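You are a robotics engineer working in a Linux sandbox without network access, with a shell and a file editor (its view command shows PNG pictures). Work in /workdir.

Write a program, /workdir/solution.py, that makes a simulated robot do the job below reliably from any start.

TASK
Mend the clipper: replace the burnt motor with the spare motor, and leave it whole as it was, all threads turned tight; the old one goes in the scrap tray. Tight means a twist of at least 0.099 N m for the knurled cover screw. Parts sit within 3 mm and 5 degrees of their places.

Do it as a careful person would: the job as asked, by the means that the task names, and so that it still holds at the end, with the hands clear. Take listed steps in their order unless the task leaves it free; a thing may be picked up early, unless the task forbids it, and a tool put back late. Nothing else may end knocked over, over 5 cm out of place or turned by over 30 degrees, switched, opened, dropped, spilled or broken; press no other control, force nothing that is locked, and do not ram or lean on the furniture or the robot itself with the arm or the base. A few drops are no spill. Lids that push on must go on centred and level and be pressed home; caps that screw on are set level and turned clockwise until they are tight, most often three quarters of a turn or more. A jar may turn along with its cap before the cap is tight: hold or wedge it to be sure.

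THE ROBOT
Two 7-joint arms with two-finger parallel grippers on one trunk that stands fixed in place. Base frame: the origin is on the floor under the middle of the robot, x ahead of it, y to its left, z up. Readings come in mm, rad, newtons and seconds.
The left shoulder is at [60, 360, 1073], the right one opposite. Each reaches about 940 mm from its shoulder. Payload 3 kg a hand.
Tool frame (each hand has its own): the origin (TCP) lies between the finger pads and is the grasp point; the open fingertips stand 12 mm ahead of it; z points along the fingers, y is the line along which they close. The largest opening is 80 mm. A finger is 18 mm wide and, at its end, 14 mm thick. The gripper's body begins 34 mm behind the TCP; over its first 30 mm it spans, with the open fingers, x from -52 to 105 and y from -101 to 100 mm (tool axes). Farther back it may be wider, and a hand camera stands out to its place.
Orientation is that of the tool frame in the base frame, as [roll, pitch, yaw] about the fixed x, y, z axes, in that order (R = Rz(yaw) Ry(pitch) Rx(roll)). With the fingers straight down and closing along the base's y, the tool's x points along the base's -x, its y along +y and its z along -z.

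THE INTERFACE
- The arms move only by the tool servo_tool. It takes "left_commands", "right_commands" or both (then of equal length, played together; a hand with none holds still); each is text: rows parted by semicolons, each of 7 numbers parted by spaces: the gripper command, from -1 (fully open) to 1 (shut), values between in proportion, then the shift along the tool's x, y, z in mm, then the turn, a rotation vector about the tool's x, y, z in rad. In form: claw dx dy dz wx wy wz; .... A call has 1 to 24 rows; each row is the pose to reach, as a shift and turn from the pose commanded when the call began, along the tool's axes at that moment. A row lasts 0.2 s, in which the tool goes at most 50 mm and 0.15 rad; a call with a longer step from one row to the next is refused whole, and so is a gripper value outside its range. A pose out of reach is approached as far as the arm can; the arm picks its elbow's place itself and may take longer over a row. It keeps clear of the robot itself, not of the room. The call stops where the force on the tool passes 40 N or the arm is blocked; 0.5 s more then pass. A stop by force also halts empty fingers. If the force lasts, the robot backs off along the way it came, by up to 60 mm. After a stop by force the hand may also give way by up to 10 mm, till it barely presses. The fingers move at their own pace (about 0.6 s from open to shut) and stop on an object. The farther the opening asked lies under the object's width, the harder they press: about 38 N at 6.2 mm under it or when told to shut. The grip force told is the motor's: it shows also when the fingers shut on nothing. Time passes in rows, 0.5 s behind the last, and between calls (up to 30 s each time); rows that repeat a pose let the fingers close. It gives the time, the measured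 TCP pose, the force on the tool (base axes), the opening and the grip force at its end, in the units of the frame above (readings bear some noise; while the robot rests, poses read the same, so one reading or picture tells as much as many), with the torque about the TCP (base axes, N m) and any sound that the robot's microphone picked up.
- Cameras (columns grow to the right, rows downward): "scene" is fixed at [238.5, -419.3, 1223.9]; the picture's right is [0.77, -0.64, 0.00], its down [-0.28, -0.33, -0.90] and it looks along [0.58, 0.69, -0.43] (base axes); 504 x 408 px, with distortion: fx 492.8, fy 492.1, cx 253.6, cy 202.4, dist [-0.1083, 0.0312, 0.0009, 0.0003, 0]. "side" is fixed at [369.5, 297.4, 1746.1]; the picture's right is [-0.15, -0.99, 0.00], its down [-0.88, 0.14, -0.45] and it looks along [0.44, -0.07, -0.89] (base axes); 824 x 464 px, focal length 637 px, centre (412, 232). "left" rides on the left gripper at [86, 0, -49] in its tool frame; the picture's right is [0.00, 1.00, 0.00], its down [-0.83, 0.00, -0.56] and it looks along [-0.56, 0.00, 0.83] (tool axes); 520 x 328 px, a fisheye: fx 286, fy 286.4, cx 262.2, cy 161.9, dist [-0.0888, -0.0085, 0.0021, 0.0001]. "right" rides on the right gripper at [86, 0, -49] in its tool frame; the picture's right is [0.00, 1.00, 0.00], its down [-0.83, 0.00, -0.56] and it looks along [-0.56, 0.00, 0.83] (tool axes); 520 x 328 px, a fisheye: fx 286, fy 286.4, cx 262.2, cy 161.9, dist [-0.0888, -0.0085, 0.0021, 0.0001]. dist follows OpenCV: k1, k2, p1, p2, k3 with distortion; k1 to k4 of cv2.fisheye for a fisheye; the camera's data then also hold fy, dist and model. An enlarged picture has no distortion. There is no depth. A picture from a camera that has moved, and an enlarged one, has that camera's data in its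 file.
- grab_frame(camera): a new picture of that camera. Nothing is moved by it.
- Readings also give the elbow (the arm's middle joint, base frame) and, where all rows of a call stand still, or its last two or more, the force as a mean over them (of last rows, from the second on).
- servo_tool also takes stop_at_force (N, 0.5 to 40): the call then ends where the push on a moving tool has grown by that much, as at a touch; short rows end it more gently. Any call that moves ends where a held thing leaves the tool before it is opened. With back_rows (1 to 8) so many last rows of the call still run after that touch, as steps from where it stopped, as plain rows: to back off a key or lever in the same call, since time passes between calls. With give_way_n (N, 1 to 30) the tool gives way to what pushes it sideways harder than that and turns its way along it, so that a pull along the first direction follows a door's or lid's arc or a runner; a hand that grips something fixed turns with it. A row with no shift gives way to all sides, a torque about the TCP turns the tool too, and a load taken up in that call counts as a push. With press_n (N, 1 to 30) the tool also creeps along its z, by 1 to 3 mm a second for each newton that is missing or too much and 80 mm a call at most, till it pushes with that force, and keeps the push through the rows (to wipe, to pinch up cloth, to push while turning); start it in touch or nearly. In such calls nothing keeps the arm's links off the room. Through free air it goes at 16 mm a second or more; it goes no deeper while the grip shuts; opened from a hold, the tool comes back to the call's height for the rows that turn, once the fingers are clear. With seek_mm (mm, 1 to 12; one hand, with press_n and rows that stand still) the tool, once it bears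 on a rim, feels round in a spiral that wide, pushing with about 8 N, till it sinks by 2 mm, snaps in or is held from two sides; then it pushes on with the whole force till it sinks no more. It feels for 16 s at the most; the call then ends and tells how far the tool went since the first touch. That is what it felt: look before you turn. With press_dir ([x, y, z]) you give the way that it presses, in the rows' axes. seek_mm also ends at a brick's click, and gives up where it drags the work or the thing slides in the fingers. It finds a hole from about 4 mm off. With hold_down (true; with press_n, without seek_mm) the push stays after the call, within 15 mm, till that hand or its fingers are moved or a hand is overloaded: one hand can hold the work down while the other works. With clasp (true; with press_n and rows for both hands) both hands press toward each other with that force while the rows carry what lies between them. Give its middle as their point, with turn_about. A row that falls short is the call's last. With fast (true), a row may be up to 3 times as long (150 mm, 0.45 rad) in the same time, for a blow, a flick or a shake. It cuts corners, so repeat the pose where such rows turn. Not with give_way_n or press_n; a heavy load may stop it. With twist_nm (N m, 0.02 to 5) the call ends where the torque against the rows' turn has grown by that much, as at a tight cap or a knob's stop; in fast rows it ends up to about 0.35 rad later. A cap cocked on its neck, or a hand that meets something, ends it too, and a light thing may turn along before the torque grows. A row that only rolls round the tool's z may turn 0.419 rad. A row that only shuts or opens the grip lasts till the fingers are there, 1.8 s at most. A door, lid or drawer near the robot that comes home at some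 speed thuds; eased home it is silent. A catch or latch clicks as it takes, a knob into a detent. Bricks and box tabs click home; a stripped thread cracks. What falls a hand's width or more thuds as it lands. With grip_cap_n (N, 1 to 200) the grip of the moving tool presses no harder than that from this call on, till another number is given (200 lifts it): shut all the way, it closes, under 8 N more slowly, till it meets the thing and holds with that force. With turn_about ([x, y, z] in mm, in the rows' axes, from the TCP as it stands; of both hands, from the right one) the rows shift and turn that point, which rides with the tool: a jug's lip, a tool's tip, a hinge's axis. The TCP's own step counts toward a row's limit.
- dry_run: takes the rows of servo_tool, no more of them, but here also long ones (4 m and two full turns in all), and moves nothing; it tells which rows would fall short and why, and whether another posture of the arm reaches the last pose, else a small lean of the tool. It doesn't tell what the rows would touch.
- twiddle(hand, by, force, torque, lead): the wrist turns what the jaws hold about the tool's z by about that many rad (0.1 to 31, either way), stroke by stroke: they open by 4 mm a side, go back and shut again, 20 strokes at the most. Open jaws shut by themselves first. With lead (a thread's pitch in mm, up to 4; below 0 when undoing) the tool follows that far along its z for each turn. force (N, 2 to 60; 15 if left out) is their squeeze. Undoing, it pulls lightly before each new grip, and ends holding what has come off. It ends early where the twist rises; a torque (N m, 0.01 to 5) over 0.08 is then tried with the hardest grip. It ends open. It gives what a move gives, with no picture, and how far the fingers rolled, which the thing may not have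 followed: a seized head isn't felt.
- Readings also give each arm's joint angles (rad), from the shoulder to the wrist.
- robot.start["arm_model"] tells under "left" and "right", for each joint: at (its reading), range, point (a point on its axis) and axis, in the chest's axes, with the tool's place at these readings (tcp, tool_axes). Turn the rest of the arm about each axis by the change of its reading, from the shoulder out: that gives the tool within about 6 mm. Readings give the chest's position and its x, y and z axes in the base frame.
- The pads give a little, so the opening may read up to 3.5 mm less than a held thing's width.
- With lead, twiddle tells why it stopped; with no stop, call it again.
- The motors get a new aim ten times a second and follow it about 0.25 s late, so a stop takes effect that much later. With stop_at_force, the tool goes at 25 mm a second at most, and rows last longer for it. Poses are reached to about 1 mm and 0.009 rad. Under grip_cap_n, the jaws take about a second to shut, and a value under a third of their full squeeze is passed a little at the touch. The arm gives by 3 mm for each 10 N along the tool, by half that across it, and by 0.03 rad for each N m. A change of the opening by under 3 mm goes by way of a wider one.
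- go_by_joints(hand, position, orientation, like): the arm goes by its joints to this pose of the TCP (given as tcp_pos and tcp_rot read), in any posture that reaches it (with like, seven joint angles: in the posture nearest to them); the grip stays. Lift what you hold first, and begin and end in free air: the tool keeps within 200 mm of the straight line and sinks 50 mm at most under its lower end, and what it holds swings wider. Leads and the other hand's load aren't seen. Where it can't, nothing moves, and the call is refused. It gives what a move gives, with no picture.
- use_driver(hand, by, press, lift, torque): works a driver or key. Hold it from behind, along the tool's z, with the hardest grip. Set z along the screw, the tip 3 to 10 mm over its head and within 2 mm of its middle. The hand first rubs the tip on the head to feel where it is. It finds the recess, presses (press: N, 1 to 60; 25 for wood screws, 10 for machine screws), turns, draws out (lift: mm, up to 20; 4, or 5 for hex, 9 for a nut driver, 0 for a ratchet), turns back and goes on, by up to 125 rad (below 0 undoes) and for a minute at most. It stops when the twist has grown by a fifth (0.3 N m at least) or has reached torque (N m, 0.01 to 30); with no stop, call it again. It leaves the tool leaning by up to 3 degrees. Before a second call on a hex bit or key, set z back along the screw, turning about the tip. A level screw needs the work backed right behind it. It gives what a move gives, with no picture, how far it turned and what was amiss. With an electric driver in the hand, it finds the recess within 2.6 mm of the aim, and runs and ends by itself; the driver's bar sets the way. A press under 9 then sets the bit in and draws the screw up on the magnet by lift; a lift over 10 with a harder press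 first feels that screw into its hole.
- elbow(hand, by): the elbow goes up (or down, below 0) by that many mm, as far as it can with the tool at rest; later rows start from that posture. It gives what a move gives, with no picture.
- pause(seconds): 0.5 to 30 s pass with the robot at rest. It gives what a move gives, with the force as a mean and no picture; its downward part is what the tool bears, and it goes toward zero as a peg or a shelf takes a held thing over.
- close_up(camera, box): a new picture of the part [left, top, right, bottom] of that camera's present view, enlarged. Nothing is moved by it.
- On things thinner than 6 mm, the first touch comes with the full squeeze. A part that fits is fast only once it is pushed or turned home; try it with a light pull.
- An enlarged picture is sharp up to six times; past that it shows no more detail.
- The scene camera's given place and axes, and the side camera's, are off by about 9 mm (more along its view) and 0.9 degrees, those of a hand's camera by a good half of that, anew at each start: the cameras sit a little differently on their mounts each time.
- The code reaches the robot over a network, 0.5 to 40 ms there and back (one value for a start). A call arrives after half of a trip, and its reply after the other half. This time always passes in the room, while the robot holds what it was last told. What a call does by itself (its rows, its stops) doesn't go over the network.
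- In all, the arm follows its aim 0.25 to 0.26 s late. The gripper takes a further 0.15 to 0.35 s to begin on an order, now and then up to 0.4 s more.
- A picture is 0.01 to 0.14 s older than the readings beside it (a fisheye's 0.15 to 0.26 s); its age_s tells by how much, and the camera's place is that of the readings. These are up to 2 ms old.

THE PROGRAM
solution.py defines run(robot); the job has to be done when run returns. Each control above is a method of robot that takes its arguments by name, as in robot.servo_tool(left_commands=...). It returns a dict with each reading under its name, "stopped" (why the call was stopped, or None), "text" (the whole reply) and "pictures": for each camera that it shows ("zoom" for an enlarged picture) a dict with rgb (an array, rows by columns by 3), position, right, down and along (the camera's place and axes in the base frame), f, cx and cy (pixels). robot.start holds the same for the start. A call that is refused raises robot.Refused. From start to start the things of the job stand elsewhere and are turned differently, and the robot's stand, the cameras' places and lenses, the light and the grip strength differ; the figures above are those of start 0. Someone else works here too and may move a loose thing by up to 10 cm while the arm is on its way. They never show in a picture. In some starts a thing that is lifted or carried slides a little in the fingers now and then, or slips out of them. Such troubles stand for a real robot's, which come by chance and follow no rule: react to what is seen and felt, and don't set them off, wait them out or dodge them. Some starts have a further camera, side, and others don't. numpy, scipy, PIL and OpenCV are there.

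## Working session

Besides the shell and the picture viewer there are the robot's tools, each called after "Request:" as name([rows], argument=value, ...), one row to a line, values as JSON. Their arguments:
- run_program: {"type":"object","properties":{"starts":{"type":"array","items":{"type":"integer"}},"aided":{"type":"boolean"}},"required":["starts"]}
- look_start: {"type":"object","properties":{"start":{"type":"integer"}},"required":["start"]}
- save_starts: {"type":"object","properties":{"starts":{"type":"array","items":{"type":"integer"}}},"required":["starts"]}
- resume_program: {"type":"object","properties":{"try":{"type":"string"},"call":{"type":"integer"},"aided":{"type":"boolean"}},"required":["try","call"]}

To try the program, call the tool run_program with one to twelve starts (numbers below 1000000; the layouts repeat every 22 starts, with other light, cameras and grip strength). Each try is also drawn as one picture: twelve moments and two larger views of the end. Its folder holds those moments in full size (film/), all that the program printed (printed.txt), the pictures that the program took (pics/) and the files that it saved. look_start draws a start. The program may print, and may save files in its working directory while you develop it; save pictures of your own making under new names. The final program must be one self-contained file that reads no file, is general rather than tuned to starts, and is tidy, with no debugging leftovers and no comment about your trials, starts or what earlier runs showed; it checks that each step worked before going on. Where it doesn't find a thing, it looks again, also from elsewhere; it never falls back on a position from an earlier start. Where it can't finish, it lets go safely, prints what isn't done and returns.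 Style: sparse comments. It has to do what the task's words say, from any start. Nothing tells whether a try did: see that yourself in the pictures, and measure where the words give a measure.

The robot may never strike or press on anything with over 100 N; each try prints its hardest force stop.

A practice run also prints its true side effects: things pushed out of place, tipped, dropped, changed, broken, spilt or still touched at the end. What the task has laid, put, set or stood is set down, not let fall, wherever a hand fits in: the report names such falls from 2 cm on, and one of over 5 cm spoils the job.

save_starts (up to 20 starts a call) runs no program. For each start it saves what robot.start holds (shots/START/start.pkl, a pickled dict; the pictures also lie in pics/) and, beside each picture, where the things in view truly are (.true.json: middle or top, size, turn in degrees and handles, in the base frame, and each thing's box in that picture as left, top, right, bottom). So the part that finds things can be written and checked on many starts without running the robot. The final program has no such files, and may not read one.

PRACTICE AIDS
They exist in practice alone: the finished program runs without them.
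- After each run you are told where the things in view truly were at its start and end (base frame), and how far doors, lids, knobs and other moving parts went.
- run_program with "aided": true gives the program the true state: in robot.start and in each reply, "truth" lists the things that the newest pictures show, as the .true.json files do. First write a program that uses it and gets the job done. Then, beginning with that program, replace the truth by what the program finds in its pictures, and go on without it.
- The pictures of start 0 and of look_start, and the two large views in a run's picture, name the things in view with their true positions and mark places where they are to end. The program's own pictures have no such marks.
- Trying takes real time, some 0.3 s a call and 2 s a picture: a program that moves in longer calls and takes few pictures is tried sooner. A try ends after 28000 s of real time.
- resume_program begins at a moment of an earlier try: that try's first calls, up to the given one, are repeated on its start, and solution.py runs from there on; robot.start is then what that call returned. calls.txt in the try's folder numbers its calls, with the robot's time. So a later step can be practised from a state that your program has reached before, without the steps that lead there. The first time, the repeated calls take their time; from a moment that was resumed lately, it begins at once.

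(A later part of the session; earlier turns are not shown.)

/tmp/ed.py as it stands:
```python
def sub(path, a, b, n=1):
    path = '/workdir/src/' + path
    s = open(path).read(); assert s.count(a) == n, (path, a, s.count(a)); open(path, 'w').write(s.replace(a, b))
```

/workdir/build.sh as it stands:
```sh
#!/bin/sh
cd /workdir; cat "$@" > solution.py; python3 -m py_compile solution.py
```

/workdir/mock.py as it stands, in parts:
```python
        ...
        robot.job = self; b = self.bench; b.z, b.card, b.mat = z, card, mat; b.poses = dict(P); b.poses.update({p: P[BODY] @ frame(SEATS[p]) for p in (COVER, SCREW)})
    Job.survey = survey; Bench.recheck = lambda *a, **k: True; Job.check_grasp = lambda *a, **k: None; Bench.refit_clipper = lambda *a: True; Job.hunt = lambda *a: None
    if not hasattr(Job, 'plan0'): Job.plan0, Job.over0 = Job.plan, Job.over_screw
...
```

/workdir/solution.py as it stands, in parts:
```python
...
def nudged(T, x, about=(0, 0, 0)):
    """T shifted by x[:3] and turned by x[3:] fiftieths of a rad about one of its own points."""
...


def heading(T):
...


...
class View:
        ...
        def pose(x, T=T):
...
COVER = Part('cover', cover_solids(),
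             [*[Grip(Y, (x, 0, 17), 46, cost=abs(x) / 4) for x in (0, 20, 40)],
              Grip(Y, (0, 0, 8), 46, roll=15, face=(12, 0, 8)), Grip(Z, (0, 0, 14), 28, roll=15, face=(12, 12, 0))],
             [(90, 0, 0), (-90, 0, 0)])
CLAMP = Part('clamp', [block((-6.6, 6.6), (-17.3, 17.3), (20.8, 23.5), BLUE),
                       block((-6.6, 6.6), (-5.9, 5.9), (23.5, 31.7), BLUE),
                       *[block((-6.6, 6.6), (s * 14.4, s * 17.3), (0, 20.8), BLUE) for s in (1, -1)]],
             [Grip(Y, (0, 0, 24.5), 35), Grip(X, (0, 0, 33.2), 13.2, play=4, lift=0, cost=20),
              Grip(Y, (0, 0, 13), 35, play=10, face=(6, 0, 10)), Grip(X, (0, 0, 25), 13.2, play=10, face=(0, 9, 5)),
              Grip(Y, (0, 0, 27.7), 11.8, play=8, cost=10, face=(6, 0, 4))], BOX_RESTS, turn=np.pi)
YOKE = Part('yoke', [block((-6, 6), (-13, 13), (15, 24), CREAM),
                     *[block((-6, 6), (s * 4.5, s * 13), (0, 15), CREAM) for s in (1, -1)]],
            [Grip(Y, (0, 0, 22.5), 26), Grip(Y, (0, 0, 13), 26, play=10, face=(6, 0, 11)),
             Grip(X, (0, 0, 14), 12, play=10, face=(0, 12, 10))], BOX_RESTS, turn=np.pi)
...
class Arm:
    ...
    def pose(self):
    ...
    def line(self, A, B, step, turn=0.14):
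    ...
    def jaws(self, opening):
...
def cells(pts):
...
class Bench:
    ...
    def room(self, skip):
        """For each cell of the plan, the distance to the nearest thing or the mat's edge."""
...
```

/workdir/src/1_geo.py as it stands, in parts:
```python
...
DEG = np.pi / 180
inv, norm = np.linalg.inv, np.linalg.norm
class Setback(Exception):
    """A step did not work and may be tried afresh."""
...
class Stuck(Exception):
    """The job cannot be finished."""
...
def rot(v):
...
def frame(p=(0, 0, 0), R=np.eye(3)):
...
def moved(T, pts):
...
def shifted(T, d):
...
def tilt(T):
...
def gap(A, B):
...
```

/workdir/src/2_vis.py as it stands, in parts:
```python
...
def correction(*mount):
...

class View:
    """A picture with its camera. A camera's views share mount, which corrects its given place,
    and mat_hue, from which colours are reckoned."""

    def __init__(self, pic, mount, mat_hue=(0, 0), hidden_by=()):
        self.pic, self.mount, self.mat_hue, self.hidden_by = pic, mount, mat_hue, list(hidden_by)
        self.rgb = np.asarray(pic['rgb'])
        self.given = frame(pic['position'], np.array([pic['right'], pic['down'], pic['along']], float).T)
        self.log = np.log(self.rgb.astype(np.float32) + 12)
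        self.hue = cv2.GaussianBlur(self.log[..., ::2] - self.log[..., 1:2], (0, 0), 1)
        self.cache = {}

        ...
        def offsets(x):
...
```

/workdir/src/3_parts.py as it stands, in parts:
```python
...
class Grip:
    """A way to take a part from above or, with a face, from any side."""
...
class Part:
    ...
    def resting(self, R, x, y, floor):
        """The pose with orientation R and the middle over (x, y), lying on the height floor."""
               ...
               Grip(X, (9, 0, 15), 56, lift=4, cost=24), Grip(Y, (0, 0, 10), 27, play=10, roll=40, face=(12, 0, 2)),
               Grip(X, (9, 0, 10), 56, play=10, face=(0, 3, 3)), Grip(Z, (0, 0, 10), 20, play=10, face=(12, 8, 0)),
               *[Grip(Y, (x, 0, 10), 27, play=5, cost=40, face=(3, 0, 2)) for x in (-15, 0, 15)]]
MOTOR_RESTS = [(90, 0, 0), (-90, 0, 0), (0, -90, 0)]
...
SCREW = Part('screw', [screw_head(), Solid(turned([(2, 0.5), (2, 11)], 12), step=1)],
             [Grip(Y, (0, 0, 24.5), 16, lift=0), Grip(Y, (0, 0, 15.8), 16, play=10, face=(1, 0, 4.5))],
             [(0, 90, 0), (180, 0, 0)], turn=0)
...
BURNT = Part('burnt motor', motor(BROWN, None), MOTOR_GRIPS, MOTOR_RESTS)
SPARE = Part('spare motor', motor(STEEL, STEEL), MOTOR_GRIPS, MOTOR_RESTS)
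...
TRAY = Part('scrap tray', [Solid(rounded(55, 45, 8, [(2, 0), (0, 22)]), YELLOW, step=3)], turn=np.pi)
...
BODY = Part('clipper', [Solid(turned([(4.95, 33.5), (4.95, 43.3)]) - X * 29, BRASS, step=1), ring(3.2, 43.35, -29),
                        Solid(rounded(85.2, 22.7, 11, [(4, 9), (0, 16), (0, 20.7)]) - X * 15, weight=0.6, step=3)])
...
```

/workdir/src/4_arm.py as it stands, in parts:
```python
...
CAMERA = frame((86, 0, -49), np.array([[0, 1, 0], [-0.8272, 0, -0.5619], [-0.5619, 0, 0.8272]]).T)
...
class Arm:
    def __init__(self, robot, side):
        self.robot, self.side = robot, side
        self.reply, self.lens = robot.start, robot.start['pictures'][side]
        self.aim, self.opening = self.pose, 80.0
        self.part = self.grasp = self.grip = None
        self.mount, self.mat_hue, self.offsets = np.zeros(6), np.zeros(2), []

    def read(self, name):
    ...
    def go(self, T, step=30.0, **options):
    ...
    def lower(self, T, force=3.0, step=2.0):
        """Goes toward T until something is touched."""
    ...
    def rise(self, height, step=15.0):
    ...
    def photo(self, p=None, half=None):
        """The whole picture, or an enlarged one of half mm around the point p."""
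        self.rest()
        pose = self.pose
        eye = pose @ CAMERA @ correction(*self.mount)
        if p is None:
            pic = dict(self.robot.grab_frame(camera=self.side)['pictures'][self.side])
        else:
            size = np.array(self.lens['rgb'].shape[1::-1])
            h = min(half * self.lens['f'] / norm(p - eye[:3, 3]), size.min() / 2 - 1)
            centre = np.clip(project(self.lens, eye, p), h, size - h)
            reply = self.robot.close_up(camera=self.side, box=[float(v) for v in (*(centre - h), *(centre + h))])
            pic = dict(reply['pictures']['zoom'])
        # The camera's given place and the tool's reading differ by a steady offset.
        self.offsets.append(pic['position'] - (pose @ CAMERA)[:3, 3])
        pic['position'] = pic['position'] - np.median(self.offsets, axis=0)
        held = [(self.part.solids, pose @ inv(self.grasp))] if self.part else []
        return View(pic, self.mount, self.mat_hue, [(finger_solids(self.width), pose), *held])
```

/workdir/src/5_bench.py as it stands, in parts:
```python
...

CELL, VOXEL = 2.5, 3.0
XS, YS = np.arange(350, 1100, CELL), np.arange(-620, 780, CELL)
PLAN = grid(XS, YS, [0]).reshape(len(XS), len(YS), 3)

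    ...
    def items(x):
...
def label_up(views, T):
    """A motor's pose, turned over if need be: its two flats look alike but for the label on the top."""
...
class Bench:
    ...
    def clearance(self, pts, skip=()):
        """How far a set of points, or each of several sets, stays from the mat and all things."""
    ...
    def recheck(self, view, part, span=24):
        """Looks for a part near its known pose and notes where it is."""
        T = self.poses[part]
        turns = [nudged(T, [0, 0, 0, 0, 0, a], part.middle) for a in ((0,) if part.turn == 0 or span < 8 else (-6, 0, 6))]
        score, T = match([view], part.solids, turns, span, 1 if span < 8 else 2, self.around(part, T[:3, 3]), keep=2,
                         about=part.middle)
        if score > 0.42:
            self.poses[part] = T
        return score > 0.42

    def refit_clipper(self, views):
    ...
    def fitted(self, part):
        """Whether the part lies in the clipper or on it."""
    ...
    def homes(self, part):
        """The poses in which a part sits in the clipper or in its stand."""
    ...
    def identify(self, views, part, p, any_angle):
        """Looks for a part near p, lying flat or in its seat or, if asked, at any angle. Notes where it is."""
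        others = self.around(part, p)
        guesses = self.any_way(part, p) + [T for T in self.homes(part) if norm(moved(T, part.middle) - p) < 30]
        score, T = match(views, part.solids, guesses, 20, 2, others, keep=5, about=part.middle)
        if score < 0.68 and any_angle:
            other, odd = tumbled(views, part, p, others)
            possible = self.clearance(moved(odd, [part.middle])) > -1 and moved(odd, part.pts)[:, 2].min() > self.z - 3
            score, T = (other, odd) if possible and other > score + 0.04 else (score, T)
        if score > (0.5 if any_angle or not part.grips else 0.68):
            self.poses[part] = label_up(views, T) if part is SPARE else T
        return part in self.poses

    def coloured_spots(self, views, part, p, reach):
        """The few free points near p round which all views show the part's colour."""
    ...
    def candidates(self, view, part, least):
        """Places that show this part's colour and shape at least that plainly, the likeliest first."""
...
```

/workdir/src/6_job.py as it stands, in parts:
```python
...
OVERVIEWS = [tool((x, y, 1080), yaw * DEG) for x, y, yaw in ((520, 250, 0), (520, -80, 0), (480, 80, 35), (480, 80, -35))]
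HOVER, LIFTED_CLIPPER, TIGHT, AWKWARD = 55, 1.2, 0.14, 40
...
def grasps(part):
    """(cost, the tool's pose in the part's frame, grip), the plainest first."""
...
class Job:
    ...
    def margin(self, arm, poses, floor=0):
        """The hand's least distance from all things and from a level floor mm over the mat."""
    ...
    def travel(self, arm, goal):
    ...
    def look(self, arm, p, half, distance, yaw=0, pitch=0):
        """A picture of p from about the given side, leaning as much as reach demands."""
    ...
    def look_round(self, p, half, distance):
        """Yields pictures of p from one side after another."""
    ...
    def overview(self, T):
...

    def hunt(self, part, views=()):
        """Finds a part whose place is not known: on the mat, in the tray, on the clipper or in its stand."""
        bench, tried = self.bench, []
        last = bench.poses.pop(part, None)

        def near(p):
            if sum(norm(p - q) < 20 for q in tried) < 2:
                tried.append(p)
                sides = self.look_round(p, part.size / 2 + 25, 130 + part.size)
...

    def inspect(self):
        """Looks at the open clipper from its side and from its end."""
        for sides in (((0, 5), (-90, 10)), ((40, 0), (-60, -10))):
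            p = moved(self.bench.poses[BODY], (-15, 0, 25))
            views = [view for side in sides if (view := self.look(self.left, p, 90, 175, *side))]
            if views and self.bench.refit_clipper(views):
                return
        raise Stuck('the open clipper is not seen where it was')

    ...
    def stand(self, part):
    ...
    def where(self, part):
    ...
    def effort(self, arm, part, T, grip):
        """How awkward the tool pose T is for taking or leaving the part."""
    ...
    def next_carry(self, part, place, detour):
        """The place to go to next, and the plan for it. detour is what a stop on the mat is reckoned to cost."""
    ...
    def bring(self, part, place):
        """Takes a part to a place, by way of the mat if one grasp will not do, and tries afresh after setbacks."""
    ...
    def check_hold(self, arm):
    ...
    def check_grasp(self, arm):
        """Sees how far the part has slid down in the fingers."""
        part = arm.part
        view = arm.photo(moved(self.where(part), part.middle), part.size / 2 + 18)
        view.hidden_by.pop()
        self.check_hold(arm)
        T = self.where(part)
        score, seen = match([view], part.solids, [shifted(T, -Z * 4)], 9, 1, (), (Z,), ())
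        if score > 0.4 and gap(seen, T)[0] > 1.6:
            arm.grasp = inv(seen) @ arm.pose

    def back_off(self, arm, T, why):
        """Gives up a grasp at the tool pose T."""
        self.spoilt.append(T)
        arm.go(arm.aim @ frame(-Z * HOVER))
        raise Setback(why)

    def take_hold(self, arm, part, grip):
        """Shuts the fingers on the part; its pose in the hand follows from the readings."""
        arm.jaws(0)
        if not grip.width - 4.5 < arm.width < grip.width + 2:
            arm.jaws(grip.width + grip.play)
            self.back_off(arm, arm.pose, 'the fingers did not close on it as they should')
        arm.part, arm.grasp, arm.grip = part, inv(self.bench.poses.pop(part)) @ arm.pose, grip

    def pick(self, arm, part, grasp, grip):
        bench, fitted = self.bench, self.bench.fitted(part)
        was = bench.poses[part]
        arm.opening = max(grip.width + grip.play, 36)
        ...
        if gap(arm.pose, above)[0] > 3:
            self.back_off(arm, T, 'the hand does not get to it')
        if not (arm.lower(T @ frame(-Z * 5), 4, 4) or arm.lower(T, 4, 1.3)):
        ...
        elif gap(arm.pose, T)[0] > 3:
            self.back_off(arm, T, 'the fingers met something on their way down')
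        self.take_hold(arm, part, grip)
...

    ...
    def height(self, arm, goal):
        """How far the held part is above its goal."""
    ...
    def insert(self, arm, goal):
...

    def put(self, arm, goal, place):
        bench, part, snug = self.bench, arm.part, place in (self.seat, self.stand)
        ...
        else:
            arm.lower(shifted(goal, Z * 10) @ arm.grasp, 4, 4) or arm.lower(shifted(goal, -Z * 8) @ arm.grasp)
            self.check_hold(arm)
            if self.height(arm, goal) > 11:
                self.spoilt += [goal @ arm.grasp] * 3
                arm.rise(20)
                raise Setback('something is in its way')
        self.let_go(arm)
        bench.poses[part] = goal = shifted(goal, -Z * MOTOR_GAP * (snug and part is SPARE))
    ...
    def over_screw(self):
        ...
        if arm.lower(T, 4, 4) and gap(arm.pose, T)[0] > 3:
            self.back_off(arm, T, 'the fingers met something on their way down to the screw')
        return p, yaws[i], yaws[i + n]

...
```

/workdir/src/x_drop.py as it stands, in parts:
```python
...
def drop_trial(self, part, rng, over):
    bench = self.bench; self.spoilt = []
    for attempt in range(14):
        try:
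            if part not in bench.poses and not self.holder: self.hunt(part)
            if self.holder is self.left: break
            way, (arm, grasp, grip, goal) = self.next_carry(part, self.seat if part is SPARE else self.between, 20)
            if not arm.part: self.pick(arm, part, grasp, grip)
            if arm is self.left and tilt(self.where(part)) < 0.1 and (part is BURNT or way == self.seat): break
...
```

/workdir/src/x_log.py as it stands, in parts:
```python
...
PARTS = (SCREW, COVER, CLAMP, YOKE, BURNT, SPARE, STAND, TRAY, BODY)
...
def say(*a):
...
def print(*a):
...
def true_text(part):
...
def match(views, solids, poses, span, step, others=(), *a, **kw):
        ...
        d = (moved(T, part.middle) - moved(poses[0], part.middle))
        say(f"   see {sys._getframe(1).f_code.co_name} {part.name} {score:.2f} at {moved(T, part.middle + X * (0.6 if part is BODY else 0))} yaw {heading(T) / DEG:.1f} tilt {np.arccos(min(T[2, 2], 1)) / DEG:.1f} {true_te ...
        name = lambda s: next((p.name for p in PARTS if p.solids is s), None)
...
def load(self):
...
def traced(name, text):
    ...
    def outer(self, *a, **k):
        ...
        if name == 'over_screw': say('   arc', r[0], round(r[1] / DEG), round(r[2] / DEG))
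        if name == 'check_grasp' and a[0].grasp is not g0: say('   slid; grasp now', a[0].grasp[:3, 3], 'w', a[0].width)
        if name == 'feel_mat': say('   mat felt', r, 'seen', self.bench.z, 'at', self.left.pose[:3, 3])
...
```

```bash
cd /workdir && python3 - <<'EOF'
import sys; sys.path.insert(0,'/tmp')
from ed import sub
sub('2_vis.py', '''class View:
''', '''def camera_pose(pic):
    return frame(pic['position'], np.array([pic['right'], pic['down'], pic['along']], float).T)


class View:
''')
sub('2_vis.py', '''        self.given = frame(pic['position'], np.array([pic['right'], pic['down'], pic['along']], float).T)
''', '''        self.given = camera_pose(pic)
''')
sub('4_arm.py', '''        self.mount, self.mat_hue, self.offsets = np.zeros(6), np.zeros(2), []
''', '''        self.camera, self.mount, self.mat_hue = inv(self.pose) @ camera_pose(self.lens), np.zeros(6), np.zeros(2)
''')
sub('4_arm.py', '''        eye = pose @ CAMERA @ correction(*self.mount)
''', '''        eye = pose @ self.camera @ correction(*self.mount)
''')
sub('4_arm.py', '''        # The camera's given place and the tool's reading differ by a steady offset.
        self.offsets.append(pic['position'] - (pose @ CAMERA)[:3, 3])
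        pic['position'] = pic['position'] - np.median(self.offsets, axis=0)
''', '''        # The camera's place is reckoned from the tool's reading, so that both share their errors.
        pic['position'] = (pose @ self.camera)[:3, 3]
''')
sub('3_parts.py', '''Grip(Z, (0, 0, 10), 20, play=10, face=(12, 8, 0)),
''', '''Grip(Z, (0, 0, 10), 23, play=8, roll=30, face=(12, 8, 0)),
''')
sub('5_bench.py', '''        if score > 0.42:
            self.poses[part] = T
        return score > 0.42
''', '''        if score > 0.38:
            self.poses[part] = T
        return score > 0.38
''')
sub('5_bench.py', '''        """Looks for a part near p, lying flat or in its seat or, if asked, at any angle. Notes where it is."""''',
'''        """The best (score, pose) of a part near p, lying flat or in its seat or, if asked, at any angle."""''')
sub('5_bench.py', '''        if score < 0.68 and any_angle:''', '''        if score < SURE and any_angle:''')
sub('5_bench.py', '''        if score > (0.5 if any_angle or not part.grips else 0.68):
            self.poses[part] = label_up(views, T) if part is SPARE else T
        return part in self.poses
''', '''        return score, label_up(views, T) if part is SPARE else T
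''')
sub('5_bench.py', '''CELL, VOXEL = 2.5, 3.0
''', '''CELL, VOXEL = 2.5, 3.0
FAINT, LIKELY, SURE = 0.38, 0.5, 0.68  # scores of a model in pictures
''')
sub('5_bench.py', '''        if score > 0.38:
            self.poses[part] = T
        return score > 0.38
''', '''        if score > FAINT:
            self.poses[part] = T
        return score > FAINT
''')
s=open('/workdir/src/6_job.py').read()
a=s.index('    def hunt(self'); b=s.index('    def inspect(self')
s=s[:a]+'''    def examine(self, part, p):
        """Looks closely for a part near p, and once more round a doubtful find. Notes where it is."""
        bench, best = self.bench, (0.0, None)
        for _ in range(2):
            sides = self.look_round(p, part.size / 2 + 25, 130 + part.size)
            views = list(itertools.islice(sides, 2))
            score, T = bench.identify(views, part, p, False) if views else best
            if views and part.grips and score < SURE:
                spots = bench.coloured_spots(views, part, p, 30)
                score, T = bench.identify(views + list(sides), part, spots[0], True) if spots else best
            best = max(best, (score, T), key=lambda f: f[0])
            if not FAINT < score < SURE or norm(moved(T, part.middle) - p) < 12:
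                break
            p = moved(T, part.middle)
        if best[0] > LIKELY:
            bench.poses[part] = best[1]
        return best[0] > LIKELY

    def hunt(self, part, views=()):
        """Finds a part whose place is not known: on the mat, in the tray, on the clipper or in its stand."""
        bench, tried = self.bench, []
        last = bench.poses.pop(part, None)

        def near(p):
            tried.append(p)
            return sum(norm(p - q) < 20 for q in tried) < 3 and self.examine(part, p)

        def on_bench(view, least=0.015):
            return view and any(map(near, bench.candidates(view, part, least)[:2]))

        def where_it_was():
            p = moved(last, part.middle)
            return (bench.clearance(moved(last, part.skin)) < 3 and near(p)
                    or on_bench(self.look(self.left, np.r_[p[:2], bench.z], None, 260), 0.05))

        def at_work():
            if any(near(moved(T, part.middle)) for T in bench.homes(part)):
                return True
            body = bench.poses[BODY]
            p, reach = moved(body, (0, 0, 32)), abs(body[:3, :3]) @ (125, 60, 25)
            wide = list(itertools.islice(self.look_round(p, 115, 220), 3))
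            return wide and any(map(near, bench.coloured_spots(wide, part, p, reach)))

        if not (any(map(on_bench, views)) or last is not None and (where_it_was() or part.grips and at_work())
                or any(on_bench(self.overview(T)) for T in OVERVIEWS)):
            raise Stuck(f'the {part.name} was not found')
        if last is not None and part.turn == np.pi:
            T = bench.poses[part]
            bench.poses[part] = min(T, T @ frame(R=rot(Z * np.pi)), key=lambda T: gap(T, last)[1])

    def confirm(self, part):
        """Sees whether a part still lies where it did, and finds it again if not."""
        was = self.bench.poses[part]
        view = self.look(self.left, moved(was, part.middle), part.size / 2 + 30, 130 + part.size)
        if not (view and self.bench.recheck(view, part) and gap(was, self.bench.poses[part])[0] < 8):
            self.hunt(part)

'''+s[b:]
open('/workdir/src/6_job.py','w').write(s)
sub('6_job.py', '''        bench = self.bench
        view = self.look(self.left, bench.poses[TRAY][:3, 3], 85, 240)
        for part in (TRAY, BURNT):
            if not (view and bench.recheck(view, part)):
                self.hunt(part)
        self.bring(BURNT, self.tray)
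''', '''        self.confirm(TRAY)
        self.confirm(BURNT)
        self.bring(BURNT, self.tray)
''')
sub('6_job.py', '''        """Sees how far the part has slid down in the fingers."""''', '''        """Sees how far the part has slid down in the fingers, and tells whether it is seen."""''')
sub('6_job.py', '''            arm.grasp = inv(seen) @ arm.pose

    def back_off(self, arm, T, why):
        """Gives up a grasp at the tool pose T."""
        self.spoilt.append(T)
        arm.go(arm.aim @ frame(-Z * HOVER))
        raise Setback(why)
''', '''            arm.grasp = inv(seen) @ arm.pose
        return score > 0.4

    def back_off(self, arm, part, T, why):
        """Gives up a grasp at the tool pose T and looks at the part afresh."""
        self.spoilt.append(T)
        arm.go(arm.aim @ frame(-Z * HOVER))
        self.hunt(part)
        raise Setback(why)
''')
sub('6_job.py', '''        if not grip.width - 4.5 < arm.width < grip.width + 2:''', '''        if not grip.width - 5.5 < arm.width < grip.width + 2.5:''')
sub('6_job.py', "self.back_off(arm, arm.pose, ", "self.back_off(arm, part, arm.pose, ")
sub('6_job.py', "self.back_off(arm, T, 'the hand does", "self.back_off(arm, part, T, 'the hand does")
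sub('6_job.py', "self.back_off(arm, T, 'the fingers met something on their way down')", "self.back_off(arm, part, T, 'the fingers met something on their way down')")
sub('6_job.py', "self.back_off(arm, T, 'the fingers met something on their way down to", "self.back_off(arm, SCREW, T, 'the fingers met something on their way down to")
sub('6_job.py', '''            arm.lower(shifted(goal, Z * 10) @ arm.grasp, 4, 4) or arm.lower(shifted(goal, -Z * 8) @ arm.grasp)
            self.check_hold(arm)
            if self.height(arm, goal) > 11:
                self.spoilt += [goal @ arm.grasp] * 3
                arm.rise(20)
                raise Setback('something is in its way')
''', '''            self.set_down(arm, goal)
''')
sub('6_job.py', '''    def put(self, arm, goal, place):''', '''    def set_down(self, arm, goal):
        arm.lower(shifted(goal, Z * 10) @ arm.grasp, 4, 4) or arm.lower(shifted(goal, -Z * 8) @ arm.grasp)
        self.check_hold(arm)
        allowed = 5 if self.height(arm, goal) < 5 or self.check_grasp(arm) else 11
        if self.height(arm, goal) > allowed:
            self.spoilt += [goal @ arm.grasp] * 3
            arm.rise(35)
            for other, T in list(self.bench.poses.items()):
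                if not self.bench.fitted(other) and gap(T, goal)[0] < 130 + (other.size + arm.part.size) / 2:
                    self.confirm(other)
            raise Setback('something is in its way')

    def put(self, arm, goal, place):''')
sub('x_log.py', '''if name == 'check_grasp' and''', '''if name == 'check_grasp' and a[0].part and''')
sub('x_log.py', "np.arccos(min(T[2, 2], 1)) / DEG", "tilt(T) / DEG")
sub('x_drop.py', "self.next_carry(part, self.seat if part is SPARE else self.between, 20)", "self.next_carry(part, self.seat if part is SPARE else self.between, 20 + 40 * attempt)")
EOF
cat > /tmp/t21.py <<'EOF'
from lab import *
import types
robot=types.SimpleNamespace(start=pickle.load(open('/workdir/shots/0/start.pkl','rb')))
for lay in sys.argv[1:]:
  z,P,card,mat=pickle.load(open(f'runs/{lay}/bench.pkl','rb')); B=P['clipper']; out=[]
  for pitch in (0,-25):
   for roll in (20,40,55,68,90,112,125,140,180,-40,-68,-112,-140):
    j=Job(robot); b=j.bench; b.z,b.card,b.mat=z,card,mat
    b.poses={PARTS[n]:T for n,T in P.items() if n in('clipper','screw stand','scrap tray')}
    R=B[:3,:3]@rot(Y*pitch*DEG)@rot(X*roll*DEG); p=moved(B,(9,0,0)); T=SPARE.resting(R,p[0],p[1],z+12)
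    b.poses[SPARE]=T
    ok=next((f'{"XYZ"[grip.axis.argmax()]}{c:.0f}' for c,g,grip in grasps(SPARE) if j.effort(j.left,SPARE,T@g,grip)<np.inf),'NONE')
    out.append(f'{roll}:{ok}')
   print(lay,pitch,*out,flush=True); out=[]
print(len(grasps(SPARE)))
EOF
(./py /tmp/t21.py 031_start23 031_start30 > /tmp/a.txt & ./py /tmp/t21.py 029_start17 031_start24 > /tmp/b.txt; wait); cat /tmp/a.txt /tmp/b.txt
```

```text
031_start23 0 20:Y21 40:Y50 55:Z58 68:Z59 90:Z50 112:Z59 125:Z58 140:Y50 180:Y59 -40:Y50 -68:Z59 -112:Z59 -140:Y50
031_start23 -25 20:Y10 40:Y28 55:Z48 68:Z47 90:Z39 112:Z46 125:Z48 140:Y46 180:Y38 -40:Y46 -68:Z46 -112:Z47 -140:Y46
031_start30 0 20:Y21 40:Y70 55:Y69 68:Z63 90:Z61 112:Z60 125:Z64 140:Z68 180:Y96 -40:Z68 -68:Z60 -112:Z63 -140:Y70
031_start30 -25 20:Y10 40:Y28 55:Y48 68:Z51 90:Z39 112:Z46 125:Z54 140:Y46 180:Y39 -40:Y46 -68:Z46 -112:Z51 -140:Y46
15792
029_start17 0 20:Y21 40:Y50 55:Y69 68:Z63 90:Z50 112:Z59 125:Z58 140:Y50 180:Y59 -40:Y50 -68:Z59 -112:Z63 -140:Y50
029_start17 -25 20:Y10 40:Y28 55:Y48 68:Z51 90:Z41 112:Z47 125:Z48 140:Y46 180:Y38 -40:Y46 -68:Z47 -112:Z51 -140:Y46
031_start24 0 20:Y21 40:Y50 55:Z58 68:Z59 90:Z50 112:Z59 125:Z58 140:Y50 180:Y59 -40:Y50 -68:Z59 -112:Z59 -140:Y50
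031_start24 -25 20:Y10 40:Y28 55:Z48 68:Z46 90:Z39 112:Z46 125:Z48 140:Y46 180:Y38 -40:Y28 -68:Z46 -112:Z46 -140:Y46
15792
```

```bash
cd /workdir && python3 - <<'EOF'
import sys; sys.path.insert(0,'/tmp')
from ed import sub
sub('6_job.py', "None, 260), 0.05))", "None, 260), 0.025))")
EOF
cat > src/x_move.py <<'EOF'


# ---- practice harness: wrong beliefs about loose things, and one small part let fall ----
_steps, _put = Job.steps, Job.put
def disturb(self, part):
    b = self.bench; T = b.poses[part]; room = b.room(part)
    for _ in range(300):
        a = self.rng.uniform(0, 6.3); d = self.rng.uniform(30, 100) * np.array([np.cos(a), np.sin(a), 0])
        P = nudged(T, [*d, 0, 0, self.rng.uniform(-15, 15)], part.middle)
        if room[cells(moved(P, part.skin))].min() > 8 or part in (TRAY, SPARE) and b.clearance(moved(P, part.skin) + Z * 15, [part]) > 5: break
    b.poses[part] = P; say('DISTURB', part.name, d)
def move_steps(self):
    steps = _steps(self); self.rng = np.random.default_rng(int(abs(self.left.pose[0, 3]) * 1000))
    self.victim = (YOKE, CLAMP, SCREW, COVER)[self.rng.integers(4)]; self.skip = self.rng.integers(2)
    D = lambda part: (f'disturb {part.name}', functools.partial(disturb, self, part))
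    return steps[:1] + [D(TRAY)] + steps[1:4] + [D(COVER)] + steps[4:6] + [D(CLAMP)] + steps[6:7] + [D(YOKE), D(SPARE)] + steps[7:]
def move_put(self, arm, goal, place):
    if arm.part is self.victim:
        self.skip -= 1
        if self.skip < 0:
            self.victim = None; part = arm.part; A, B = arm.pose, shifted(goal, Z * 30) @ arm.grasp
            G = arm.line(A, B, 5); G = G[int(self.rng.uniform(0.1, 0.9) * len(G))]
            while self.margin(arm, [G], 20) < 14: G = shifted(G, Z * 3)
            self.travel(arm, G); say('DROP', part.name, (inv(self.bench.poses[BODY]) @ self.where(part))[:3, 3])
            arm.jaws(70); arm.jaws(0)
            try: self.check_hold(arm)
            finally:
                if part in self.bench.poses: say('FOUND', moved(self.bench.poses[part], part.middle), f'{heading(self.bench.poses[part]) / DEG:.0f} {tilt(self.bench.poses[part]) / DEG:.0f}', true_text(part))
    return _put(self, arm, goal, place)
Job.steps, Job.put = move_steps, move_put
EOF
sed -i 's/Job.check_grasp = lambda \*a, \*\*k: None;/Job.check_grasp = lambda *a, **k: True; Job.confirm = lambda *a: None;/' mock.py; python3 mock.py 8 2>&1 | tail -3; ./build.sh src/[0-9]_*.py src/x_log.py src/x_move.py; python3 -m pyflakes solution.py 2>/dev/null | head
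```

```text
arc -50 50
The clipper is mended.
calls 261 time 442
```

Request:
run_program(starts=[22,25,28,29,33,38,39,41,45,52,53,56], aided=true)

```text
start 22: the program ran to its end; ended at 1093 s after 530 calls; force stops 0; side effects: none; picture: runs/032_start22/film.png
truly, at the start (base frame, mm): spare motor middle [762.0, -89.0, 752.0], turned 56.0 degrees; clipper cover middle [790.0, 220.0, 778.0], turned -90.0 degrees; knurled cover screw middle [790.0, 234.0, 790.0], turned -90.0 degrees; scrap tray top [876.0, 8.0, 746.0], turned 38.0 degrees; hair clipper body middle [790.0, 205.0, 768.0], turned -90.0 degrees; leaflet middle [943.0, 512.0, 875.0], turned -90.0 degrees
truly, at the end (base frame, mm): spare motor middle [790.0, 195.0, 764.0], turned -91.0 degrees; clipper cover middle [790.0, 219.0, 778.0], turned -90.0 degrees; knurled cover screw middle [797.0, 331.0, 752.0], turned -9.0 degrees; burnt motor middle [875.0, 7.0, 756.0], turned -23.0 degrees; scrap tray top [876.0, 8.0, 746.0], turned 38.0 degrees
[215] clamp: something is in its way
[268] yoke: something is in its way
[324] burnt motor: the tray was not where it had been
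[357] spare motor: it was not where it had been
[428] yoke: it was not where it had been
[529] screw: it slipped from the fingers
[529] set the screw in: no way to carry the screw was found
[530] Not done: set the screw in; tighten the screw; see that the burnt motor is in the scrap tray

start 25: the program ran to its end; ended at 1492 s after 651 calls; force stops 0; side effects: none; picture: runs/032_start25/film.png
truly, at the start (base frame, mm): spare motor middle [770.0, -101.0, 752.0], turned 162.0 degrees; clipper cover middle [740.0, 70.0, 778.0], turned -90.0 degrees; knurled cover screw middle [740.0, 84.0, 790.0], turned -90.0 degrees; scrap tray top [787.0, -212.0, 746.0], turned -173.0 degrees; hair clipper body middle [740.0, 55.0, 768.0], turned -90.0 degrees; leaflet middle [884.0, 420.0, 875.0], turned -88.0 degrees; scrap tray middle [787.0, -212.0, 753.0], turned -173.0 degrees
truly, at the end (base frame, mm): spare motor middle [740.0, 45.0, 764.0], turned -89.0 degrees; drive yoke middle [740.0, 21.0, 766.0], turned -89.0 degrees; clipper cover middle [740.0, 69.0, 778.0], turned -89.0 degrees; motor clamp middle [740.0, 54.0, 770.0], turned -90.0 degrees; knurled cover screw middle [740.0, 83.0, 790.0], turned -38.0 degrees; burnt motor middle [783.0, -211.0, 756.0], turned -128.0 degrees; scrap tray top [787.0, -212.0, 746.0], turned -173.0 degrees
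[242] yoke: something is in its way
[288] burnt motor: it was not where it had been
[320] burnt motor: the tray was not where it had been
[378] spare motor: it was not where it had been
[452] yoke: it was not where it had been
[541] cover: it slipped from the fingers
[651] The clipper is mended.

start 28: the program ran to its end; ended at 1342 s after 635 calls; force stops 0; side effects: none; picture: runs/032_start28/film.png
truly, at the start (base frame, mm): spare motor middle [836.0, -51.0, 752.0], turned -61.0 degrees; clipper cover middle [790.0, 170.0, 778.0], turned -90.0 degrees; knurled cover screw middle [790.0, 184.0, 790.0], turned -90.0 degrees; scrap tray top [750.0, -175.0, 746.0], turned -90.0 degrees; scrap tray middle [750.0, -175.0, 753.0], turned -90.0 degrees; hair clipper body middle [790.0, 155.0, 768.0], turned -90.0 degrees
truly, at the end (base frame, mm): spare motor middle [790.0, 147.0, 764.0], turned -89.0 degrees; drive yoke middle [790.0, 122.0, 766.0], turned -89.0 degrees; clipper cover middle [790.0, 170.0, 778.0], turned -90.0 degrees; motor clamp middle [790.0, 155.0, 770.0], turned -90.0 degrees; knurled cover screw middle [790.0, 184.0, 790.0], turned -11.0 degrees; burnt motor middle [752.0, -175.0, 756.0], turned -105.0 degrees; scrap tray top [750.0, -175.0, 746.0], turned -90.0 degrees
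[267] yoke: something is in its way
[313] burnt motor: it was not where it had been
[340] burnt motor: the tray was not where it had been
[374] spare motor: it was not where it had been
[451] yoke: it was not where it had been
[531] cover: it slipped from the fingers
[635] The clipper is mended.

start 29: the program ran to its end; ended at 1337 s after 574 calls; force stops 0; side effects: none; picture: runs/032_start29/film.png
truly, at the start (base frame, mm): spare motor middle [671.0, 52.0, 752.0], turned 66.0 degrees; clipper cover middle [790.0, 120.0, 778.0], turned -90.0 degrees; knurled cover screw middle [790.0, 134.0, 790.0], turned -90.0 degrees; scrap tray top [750.0, -225.0, 746.0], turned -90.0 degrees; scrap tray middle [750.0, -225.0, 753.0], turned -90.0 degrees; hair clipper body middle [790.0, 105.0, 768.0], turned -90.0 degrees
truly, at the end (base frame, mm): spare motor middle [671.0, 52.0, 752.0], turned 66.0 degrees; drive yoke middle [790.0, 72.0, 766.0], turned -89.0 degrees; clipper cover middle [696.0, 324.0, 757.0], turned -90.0 degrees; motor clamp middle [635.0, 267.0, 749.0], turned 16.0 degrees; knurled cover screw middle [800.0, 279.0, 758.0], turned 55.0 degrees; burnt motor middle [791.0, 96.0, 764.0], turned -91.0 degrees; scrap tray top [750.0, -225.0, 746.0], turned -90.0 degrees
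[204] clamp: it slipped from the fingers
[221] clamp: the fingers met something on their way down
[238] clamp: the fingers met something on their way down
[254] clamp: the fingers met something on their way down
[267] clamp: the fingers met something on their way down
[282] clamp: the fingers met something on their way down
[297] clamp: the fingers met something on their way down
[314] clamp: the fingers met something on their way down
[328] clamp: the fingers met something on their way down
[342] clamp: the fingers met something on their way down
[355] clamp: the fingers met something on their way down
[370] clamp: the fingers met something on their way down
[384] clamp: the fingers met something on their way down
[398] clamp: the fingers met something on their way down
[416] clamp: the fingers met something on their way down
[429] clamp: the fingers met something on their way down
[448] clamp: the fingers met something on their way down
[467] clamp: the fingers met something on their way down
[483] clamp: the fingers met something on their way down
[498] clamp: the fingers met something on their way down
[513] clamp: the fingers met something on their way down
[530] clamp: the fingers met something on their way down
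[544] clamp: the fingers met something on their way down
[560] clamp: the fingers met something on their way down
[573] clamp: the fingers met something on their way down
[573] take out the clamp: the clamp could not be put in its place
[574] Not done: take out the clamp; disturb clamp; take out the yoke; disturb yoke; disturb spare motor; put the burnt motor in the scrap tray; find the seat of the spare motor; fit the spare motor; find th

start 33: the program ran to its end; ended at 1161 s after 579 calls; force stops 0; side effects: none; picture: runs/032_start33/film.png
truly, at the start (base frame, mm): spare motor middle [758.0, -29.0, 752.0], turned 112.0 degrees; clipper cover middle [690.0, 120.0, 778.0], turned -90.0 degrees; knurled cover screw middle [690.0, 134.0, 790.0], turned -90.0 degrees; scrap tray top [639.0, -84.0, 746.0], turned 34.0 degrees; scrap tray middle [639.0, -84.0, 753.0], turned 34.0 degrees; leaflet middle [833.0, 408.0, 875.0], turned -89.0 degrees; hair clipper body middle [690.0, 105.0, 768.0], turned -90.0 degrees; insulating tape middle [870.0, -420.0, 749.0], turned -90.0 degrees
truly, at the end (base frame, mm): spare motor middle [690.0, 94.0, 764.0], turned -89.0 degrees; drive yoke middle [691.0, 53.0, 763.0], turned 90.0 degrees; clipper cover middle [690.0, 119.0, 778.0], turned -89.0 degrees; motor clamp middle [690.0, 104.0, 770.0], turned -90.0 degrees; knurled cover screw middle [690.0, 133.0, 790.0], turned 57.0 degrees; burnt motor middle [638.0, -84.0, 756.0], turned -86.0 degrees; scrap tray top [639.0, -84.0, 746.0], turned 34.0 degrees; leaflet middle [833.0, 408.0, 875.0], turned -89.0 degrees
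[262] yoke: something is in its way
[284] burnt motor: the tray has moved
[287] burnt motor: the tray has moved
[320] spare motor: it was not where it had been
[383] yoke: it was not where it had been
[435] clamp: it slipped from the fingers
[579] The clipper is mended.

start 38: the program ran to its end; ended at 1494 s after 635 calls; force stops 24, the hardest at 58 N; side effects: none; picture: runs/032_start38/film.png
truly, at the start (base frame, mm): spare motor middle [693.0, 62.0, 752.0], turned -6.0 degrees; clipper cover middle [590.0, 120.0, 778.0], turned -90.0 degrees; knurled cover screw middle [590.0, 134.0, 790.0], turned -90.0 degrees; scrap tray top [550.0, -225.0, 746.0], turned -90.0 degrees; leaflet middle [739.0, 420.0, 875.0], turned -90.0 degrees; scrap tray middle [550.0, -225.0, 753.0], turned -90.0 degrees; hair clipper body middle [590.0, 105.0, 768.0], turned -90.0 degrees; insulating tape middle [770.0, -420.0, 749.0], turned -90.0 degrees
truly, at the end (base frame, mm): spare motor middle [781.0, 47.0, 752.0], turned -5.0 degrees; drive yoke middle [502.0, 190.0, 754.0], turned -90.0 degrees; clipper cover middle [498.0, 327.0, 757.0], turned -91.0 degrees; motor clamp middle [562.0, 340.0, 758.0], turned -90.0 degrees; knurled cover screw middle [601.0, 280.0, 758.0], turned -170.0 degrees; burnt motor middle [521.0, -228.0, 759.0], turned -88.0 degrees; scrap tray top [548.0, -225.0, 746.0], turned -90.0 degrees; leaflet middle [739.0, 420.0, 875.0], turned -90.0 degrees; scrap tray middle [548.0, -225.0, 753.0], turned -90.0 degrees; insulating tape middle [770.0, -420.0, 749.0], turned -90.0 degrees
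topped in row 14 (left hand): the force on the tool passed its limit at 57 N (the readings are from after the stop); the commanded pose is now the me
[571] spare motor: the left arm was stopped on its way: stopped in row 14 (left hand): the force on the tool passed its limit at 40 N (the readings are from after the stop); the commanded pose is now the me
[578] spare motor: the left arm was stopped on its way: stopped in row 14 (left hand): the force on the tool passed its limit at 47 N (the readings are from after the stop); the commanded pose is now the me
[585] spare motor: the left arm was stopped on its way: stopped in row 14 (left hand): the force on the tool passed its limit at 49 N (the readings are from after the stop); the commanded pose is now the me
[592] spare motor: the left arm was stopped on its way: stopped in row 14 (left hand): the force on the tool passed its limit at 48 N (the readings are from after the stop); the commanded pose is now the me
[599] spare motor: the left arm was stopped on its way: stopped in row 14 (left hand): the force on the tool passed its limit at 40 N (the readings are from after the stop); the commanded pose is now the me
[606] spare motor: the left arm was stopped on its way: stopped in row 14 (left hand): the force on the tool passed its limit at 40 N (the readings are from after the stop); the commanded pose is now the me
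[613] spare motor: the left arm was stopped on its way: stopped in row 12 (left hand): the force on the tool passed its limit at 40 N (the readings are from after the stop); the commanded pose is now the me
[620] spare motor: the left arm was stopped on its way: stopped in row 14 (left hand): the force on the tool passed its limit at 40 N (the readings are from after the stop); the commanded pose is now the me
[627] spare motor: the left arm was stopped on its way: stopped in row 14 (left hand): the force on the tool passed its limit at 40 N (the readings are from after the stop); the commanded pose is now the me
[634] spare motor: the left arm was stopped on its way: stopped in row 14 (left hand): the force on the tool passed its limit at 50 N (the readings are from after the stop); the commanded pose is now the me
[634] fit the spare motor: the spare motor could not be put in its place
[635] Not done: fit the spare motor; find the seat of the yoke; fit the yoke; find the seat of the clamp; fit the clamp; find the seat of the cover; fit the cover; set the screw in; tighten the screw; see t

start 39: the program ran to its end; ended at 1846 s after 606 calls; force stops 0; side effects: none; picture: runs/032_start39/film.png
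truly, at the start (base frame, mm): spare motor middle [730.0, 33.0, 752.0], turned 174.0 degrees; clipper cover middle [840.0, 220.0, 778.0], turned -90.0 degrees; knurled cover screw middle [840.0, 234.0, 790.0], turned -90.0 degrees; scrap tray top [854.0, -3.0, 746.0], turned -162.0 degrees
truly, at the end (base frame, mm): spare motor middle [854.0, -3.0, 756.0], turned 19.0 degrees; drive yoke middle [740.0, 279.0, 754.0], turned -90.0 degrees; clipper cover middle [739.0, 415.0, 757.0], turned -89.0 degrees; motor clamp middle [802.0, 445.0, 758.0], turned -90.0 degrees; knurled cover screw middle [850.0, 380.0, 758.0], turned 42.0 degrees; burnt motor middle [841.0, 195.0, 764.0], turned -89.0 degrees; scrap tray top [854.0, -3.0, 746.0], turned -162.0 degrees
truly, parts that move: door lever turns from 0 (shut) to 40 (open) degrees: -0 at the start, -0 to -0 on the way, -0 at the end
[280] yoke: something is in its way
[317] burnt motor: it slipped from the fingers
[345] burnt motor: it slipped from the fingers
[383] burnt motor: the tray has moved
[386] burnt motor: the tray has moved
[605] fit the spare motor: the spare motor was not found
[606] Not done: fit the spare motor; find the seat of the yoke; fit the yoke; find the seat of the clamp; fit the clamp; find the seat of the cover; fit the cover; set the screw in; tighten the screw; see t

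start 41: the program ran to its end; ended at 534 s after 259 calls; force stops 0; side effects: clipper clamp on the floor; picture: runs/032_start41/film.png
truly, at the start (base frame, mm): spare motor middle [847.0, 9.0, 752.0], turned 68.0 degrees; clipper cover middle [790.0, 170.0, 778.0], turned -90.0 degrees; knurled cover screw middle [790.0, 184.0, 790.0], turned -90.0 degrees; scrap tray top [750.0, -175.0, 746.0], turned -90.0 degrees; scrap tray middle [750.0, -175.0, 753.0], turned -90.0 degrees; hair clipper body middle [790.0, 155.0, 768.0], turned -90.0 degrees
truly, at the end (base frame, mm): spare motor middle [847.0, 9.0, 752.0], turned 68.0 degrees; drive yoke middle [789.0, 122.0, 766.0], turned -90.0 degrees; clipper cover middle [696.0, 370.0, 757.0], turned -90.0 degrees; knurled cover screw middle [800.0, 330.0, 758.0], turned 38.0 degrees; burnt motor middle [790.0, 146.0, 764.0], turned -90.0 degrees; scrap tray top [750.0, -175.0, 746.0], turned -90.0 degrees
[223] clamp: something is in its way
[258] take out the clamp: the clamp was not found
[259] Not done: take out the clamp; disturb clamp; take out the yoke; disturb yoke; disturb spare motor; put the burnt motor in the scrap tray; find the seat of the spare motor; fit the spare motor; find th

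start 45: the program ran to its end; ended at 1196 s after 582 calls; force stops 0; side effects: none; picture: runs/032_start45/film.png
truly, at the start (base frame, mm): spare motor middle [702.0, -47.0, 752.0], turned -44.0 degrees; clipper cover middle [790.0, 170.0, 778.0], turned -90.0 degrees; knurled cover screw middle [790.0, 184.0, 790.0], turned -90.0 degrees; scrap tray top [750.0, -175.0, 746.0], turned -90.0 degrees; scrap tray middle [750.0, -175.0, 753.0], turned -90.0 degrees; hair clipper body middle [790.0, 155.0, 768.0], turned -90.0 degrees; leaflet middle [919.0, 495.0, 875.0], turned -84.0 degrees
truly, at the end (base frame, mm): spare motor middle [791.0, 144.0, 764.0], turned -89.0 degrees; drive yoke middle [791.0, 121.0, 766.0], turned -89.0 degrees; clipper cover middle [790.0, 169.0, 778.0], turned -90.0 degrees; motor clamp middle [790.0, 154.0, 770.0], turned -90.0 degrees; knurled cover screw middle [790.0, 183.0, 790.0], turned -41.0 degrees; burnt motor middle [751.0, -173.0, 756.0], turned -105.0 degrees; scrap tray top [750.0, -175.0, 746.0], turned -90.0 degrees
[257] yoke: something is in its way
[313] burnt motor: the tray was not where it had been
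[347] spare motor: it was not where it had been
[387] yoke: it was not where it had been
[474] cover: it slipped from the fingers
[582] The clipper is mended.

start 52: the program ran to its end; ended at 1258 s after 683 calls; force stops 0; side effects: none; picture: runs/032_start52/film.png
truly, at the start (base frame, mm): spare motor middle [847.0, -69.0, 752.0], turned -131.0 degrees; clipper cover middle [790.0, 120.0, 778.0], turned -90.0 degrees; knurled cover screw middle [790.0, 134.0, 790.0], turned -90.0 degrees; scrap tray top [707.0, -67.0, 746.0], turned -85.0 degrees; scrap tray middle [707.0, -67.0, 753.0], turned -85.0 degrees; hair clipper body middle [790.0, 105.0, 768.0], turned -90.0 degrees; leaflet middle [940.0, 344.0, 875.0], turned -91.0 degrees
truly, at the end (base frame, mm): spare motor middle [791.0, 94.0, 764.0], turned -89.0 degrees; drive yoke middle [791.0, 52.0, 763.0], turned 90.0 degrees; clipper cover middle [790.0, 118.0, 778.0], turned -90.0 degrees; motor clamp middle [790.0, 103.0, 770.0], turned -90.0 degrees; knurled cover screw middle [790.0, 132.0, 790.0], turned 49.0 degrees; burnt motor middle [707.0, -67.0, 756.0], turned -131.0 degrees; scrap tray top [707.0, -67.0, 746.0], turned -85.0 degrees
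[289] yoke: something is in its way
[333] burnt motor: the tray was not where it had been
[353] spare motor: it has moved
[417] yoke: it was not where it had been
[469] clamp: it slipped from the fingers
[683] The clipper is mended.

start 53: the program ran to its end; ended at 1460 s after 568 calls; force stops 0; side effects: none; picture: runs/032_start53/film.png
truly, at the start (base frame, mm): spare motor middle [661.0, 41.0, 752.0], turned -111.0 degrees; clipper cover middle [790.0, 120.0, 778.0], turned -90.0 degrees; knurled cover screw middle [790.0, 134.0, 790.0], turned -90.0 degrees; scrap tray top [750.0, -225.0, 746.0], turned -90.0 degrees; scrap tray middle [750.0, -225.0, 753.0], turned -90.0 degrees; leaflet middle [933.0, 446.0, 875.0], turned -92.0 degrees
truly, at the end (base frame, mm): spare motor middle [791.0, 94.0, 764.0], turned -90.0 degrees; drive yoke middle [790.0, 71.0, 766.0], turned -90.0 degrees; clipper cover middle [735.0, 209.0, 761.0], turned -97.0 degrees; motor clamp middle [790.0, 103.0, 770.0], turned -90.0 degrees; knurled cover screw middle [800.0, 280.0, 758.0], turned 37.0 degrees; burnt motor middle [753.0, -226.0, 756.0], turned -135.0 degrees; scrap tray top [750.0, -225.0, 746.0], turned -90.0 degrees
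[229] clamp: something is in its way
[305] burnt motor: the tray was not where it had been
[341] spare motor: it was not where it had been
[382] yoke: it was not where it had been
[411] clamp: it has moved
[567] fit the cover: the cover was not found
[568] Not done: fit the cover; set the screw in; tighten the screw; see that the burnt motor is in the scrap tray

start 56: the program ran to its end; ended at 1359 s after 630 calls; force stops 0; side effects: none; picture: runs/032_start56/film.png
truly, at the start (base frame, mm): spare motor middle [801.0, -19.0, 752.0], turned -58.0 degrees; clipper cover middle [790.0, 220.0, 778.0], turned -90.0 degrees; knurled cover screw middle [790.0, 234.0, 790.0], turned -90.0 degrees; scrap tray top [702.0, -9.0, 746.0], turned 95.0 degrees; scrap tray middle [702.0, -9.0, 753.0], turned 95.0 degrees; hair clipper body middle [790.0, 205.0, 768.0], turned -90.0 degrees
truly, at the end (base frame, mm): spare motor middle [791.0, 194.0, 764.0], turned -89.0 degrees; drive yoke middle [791.0, 170.0, 766.0], turned -90.0 degrees; clipper cover middle [790.0, 218.0, 778.0], turned -90.0 degrees; motor clamp middle [790.0, 203.0, 770.0], turned -89.0 degrees; knurled cover screw middle [790.0, 232.0, 790.0], turned 40.0 degrees; burnt motor middle [702.0, -9.0, 756.0], turned -69.0 degrees; scrap tray top [702.0, -9.0, 746.0], turned 95.0 degrees
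[248] clamp: something is in its way
[262] clamp: it slipped from the fingers
[331] burnt motor: it slipped from the fingers
[360] burnt motor: the tray was not where it had been
[392] spare motor: it was not where it had been
[449] yoke: it was not where it had been
[496] clamp: it was not where it had been
[630] The clipper is mended.
```

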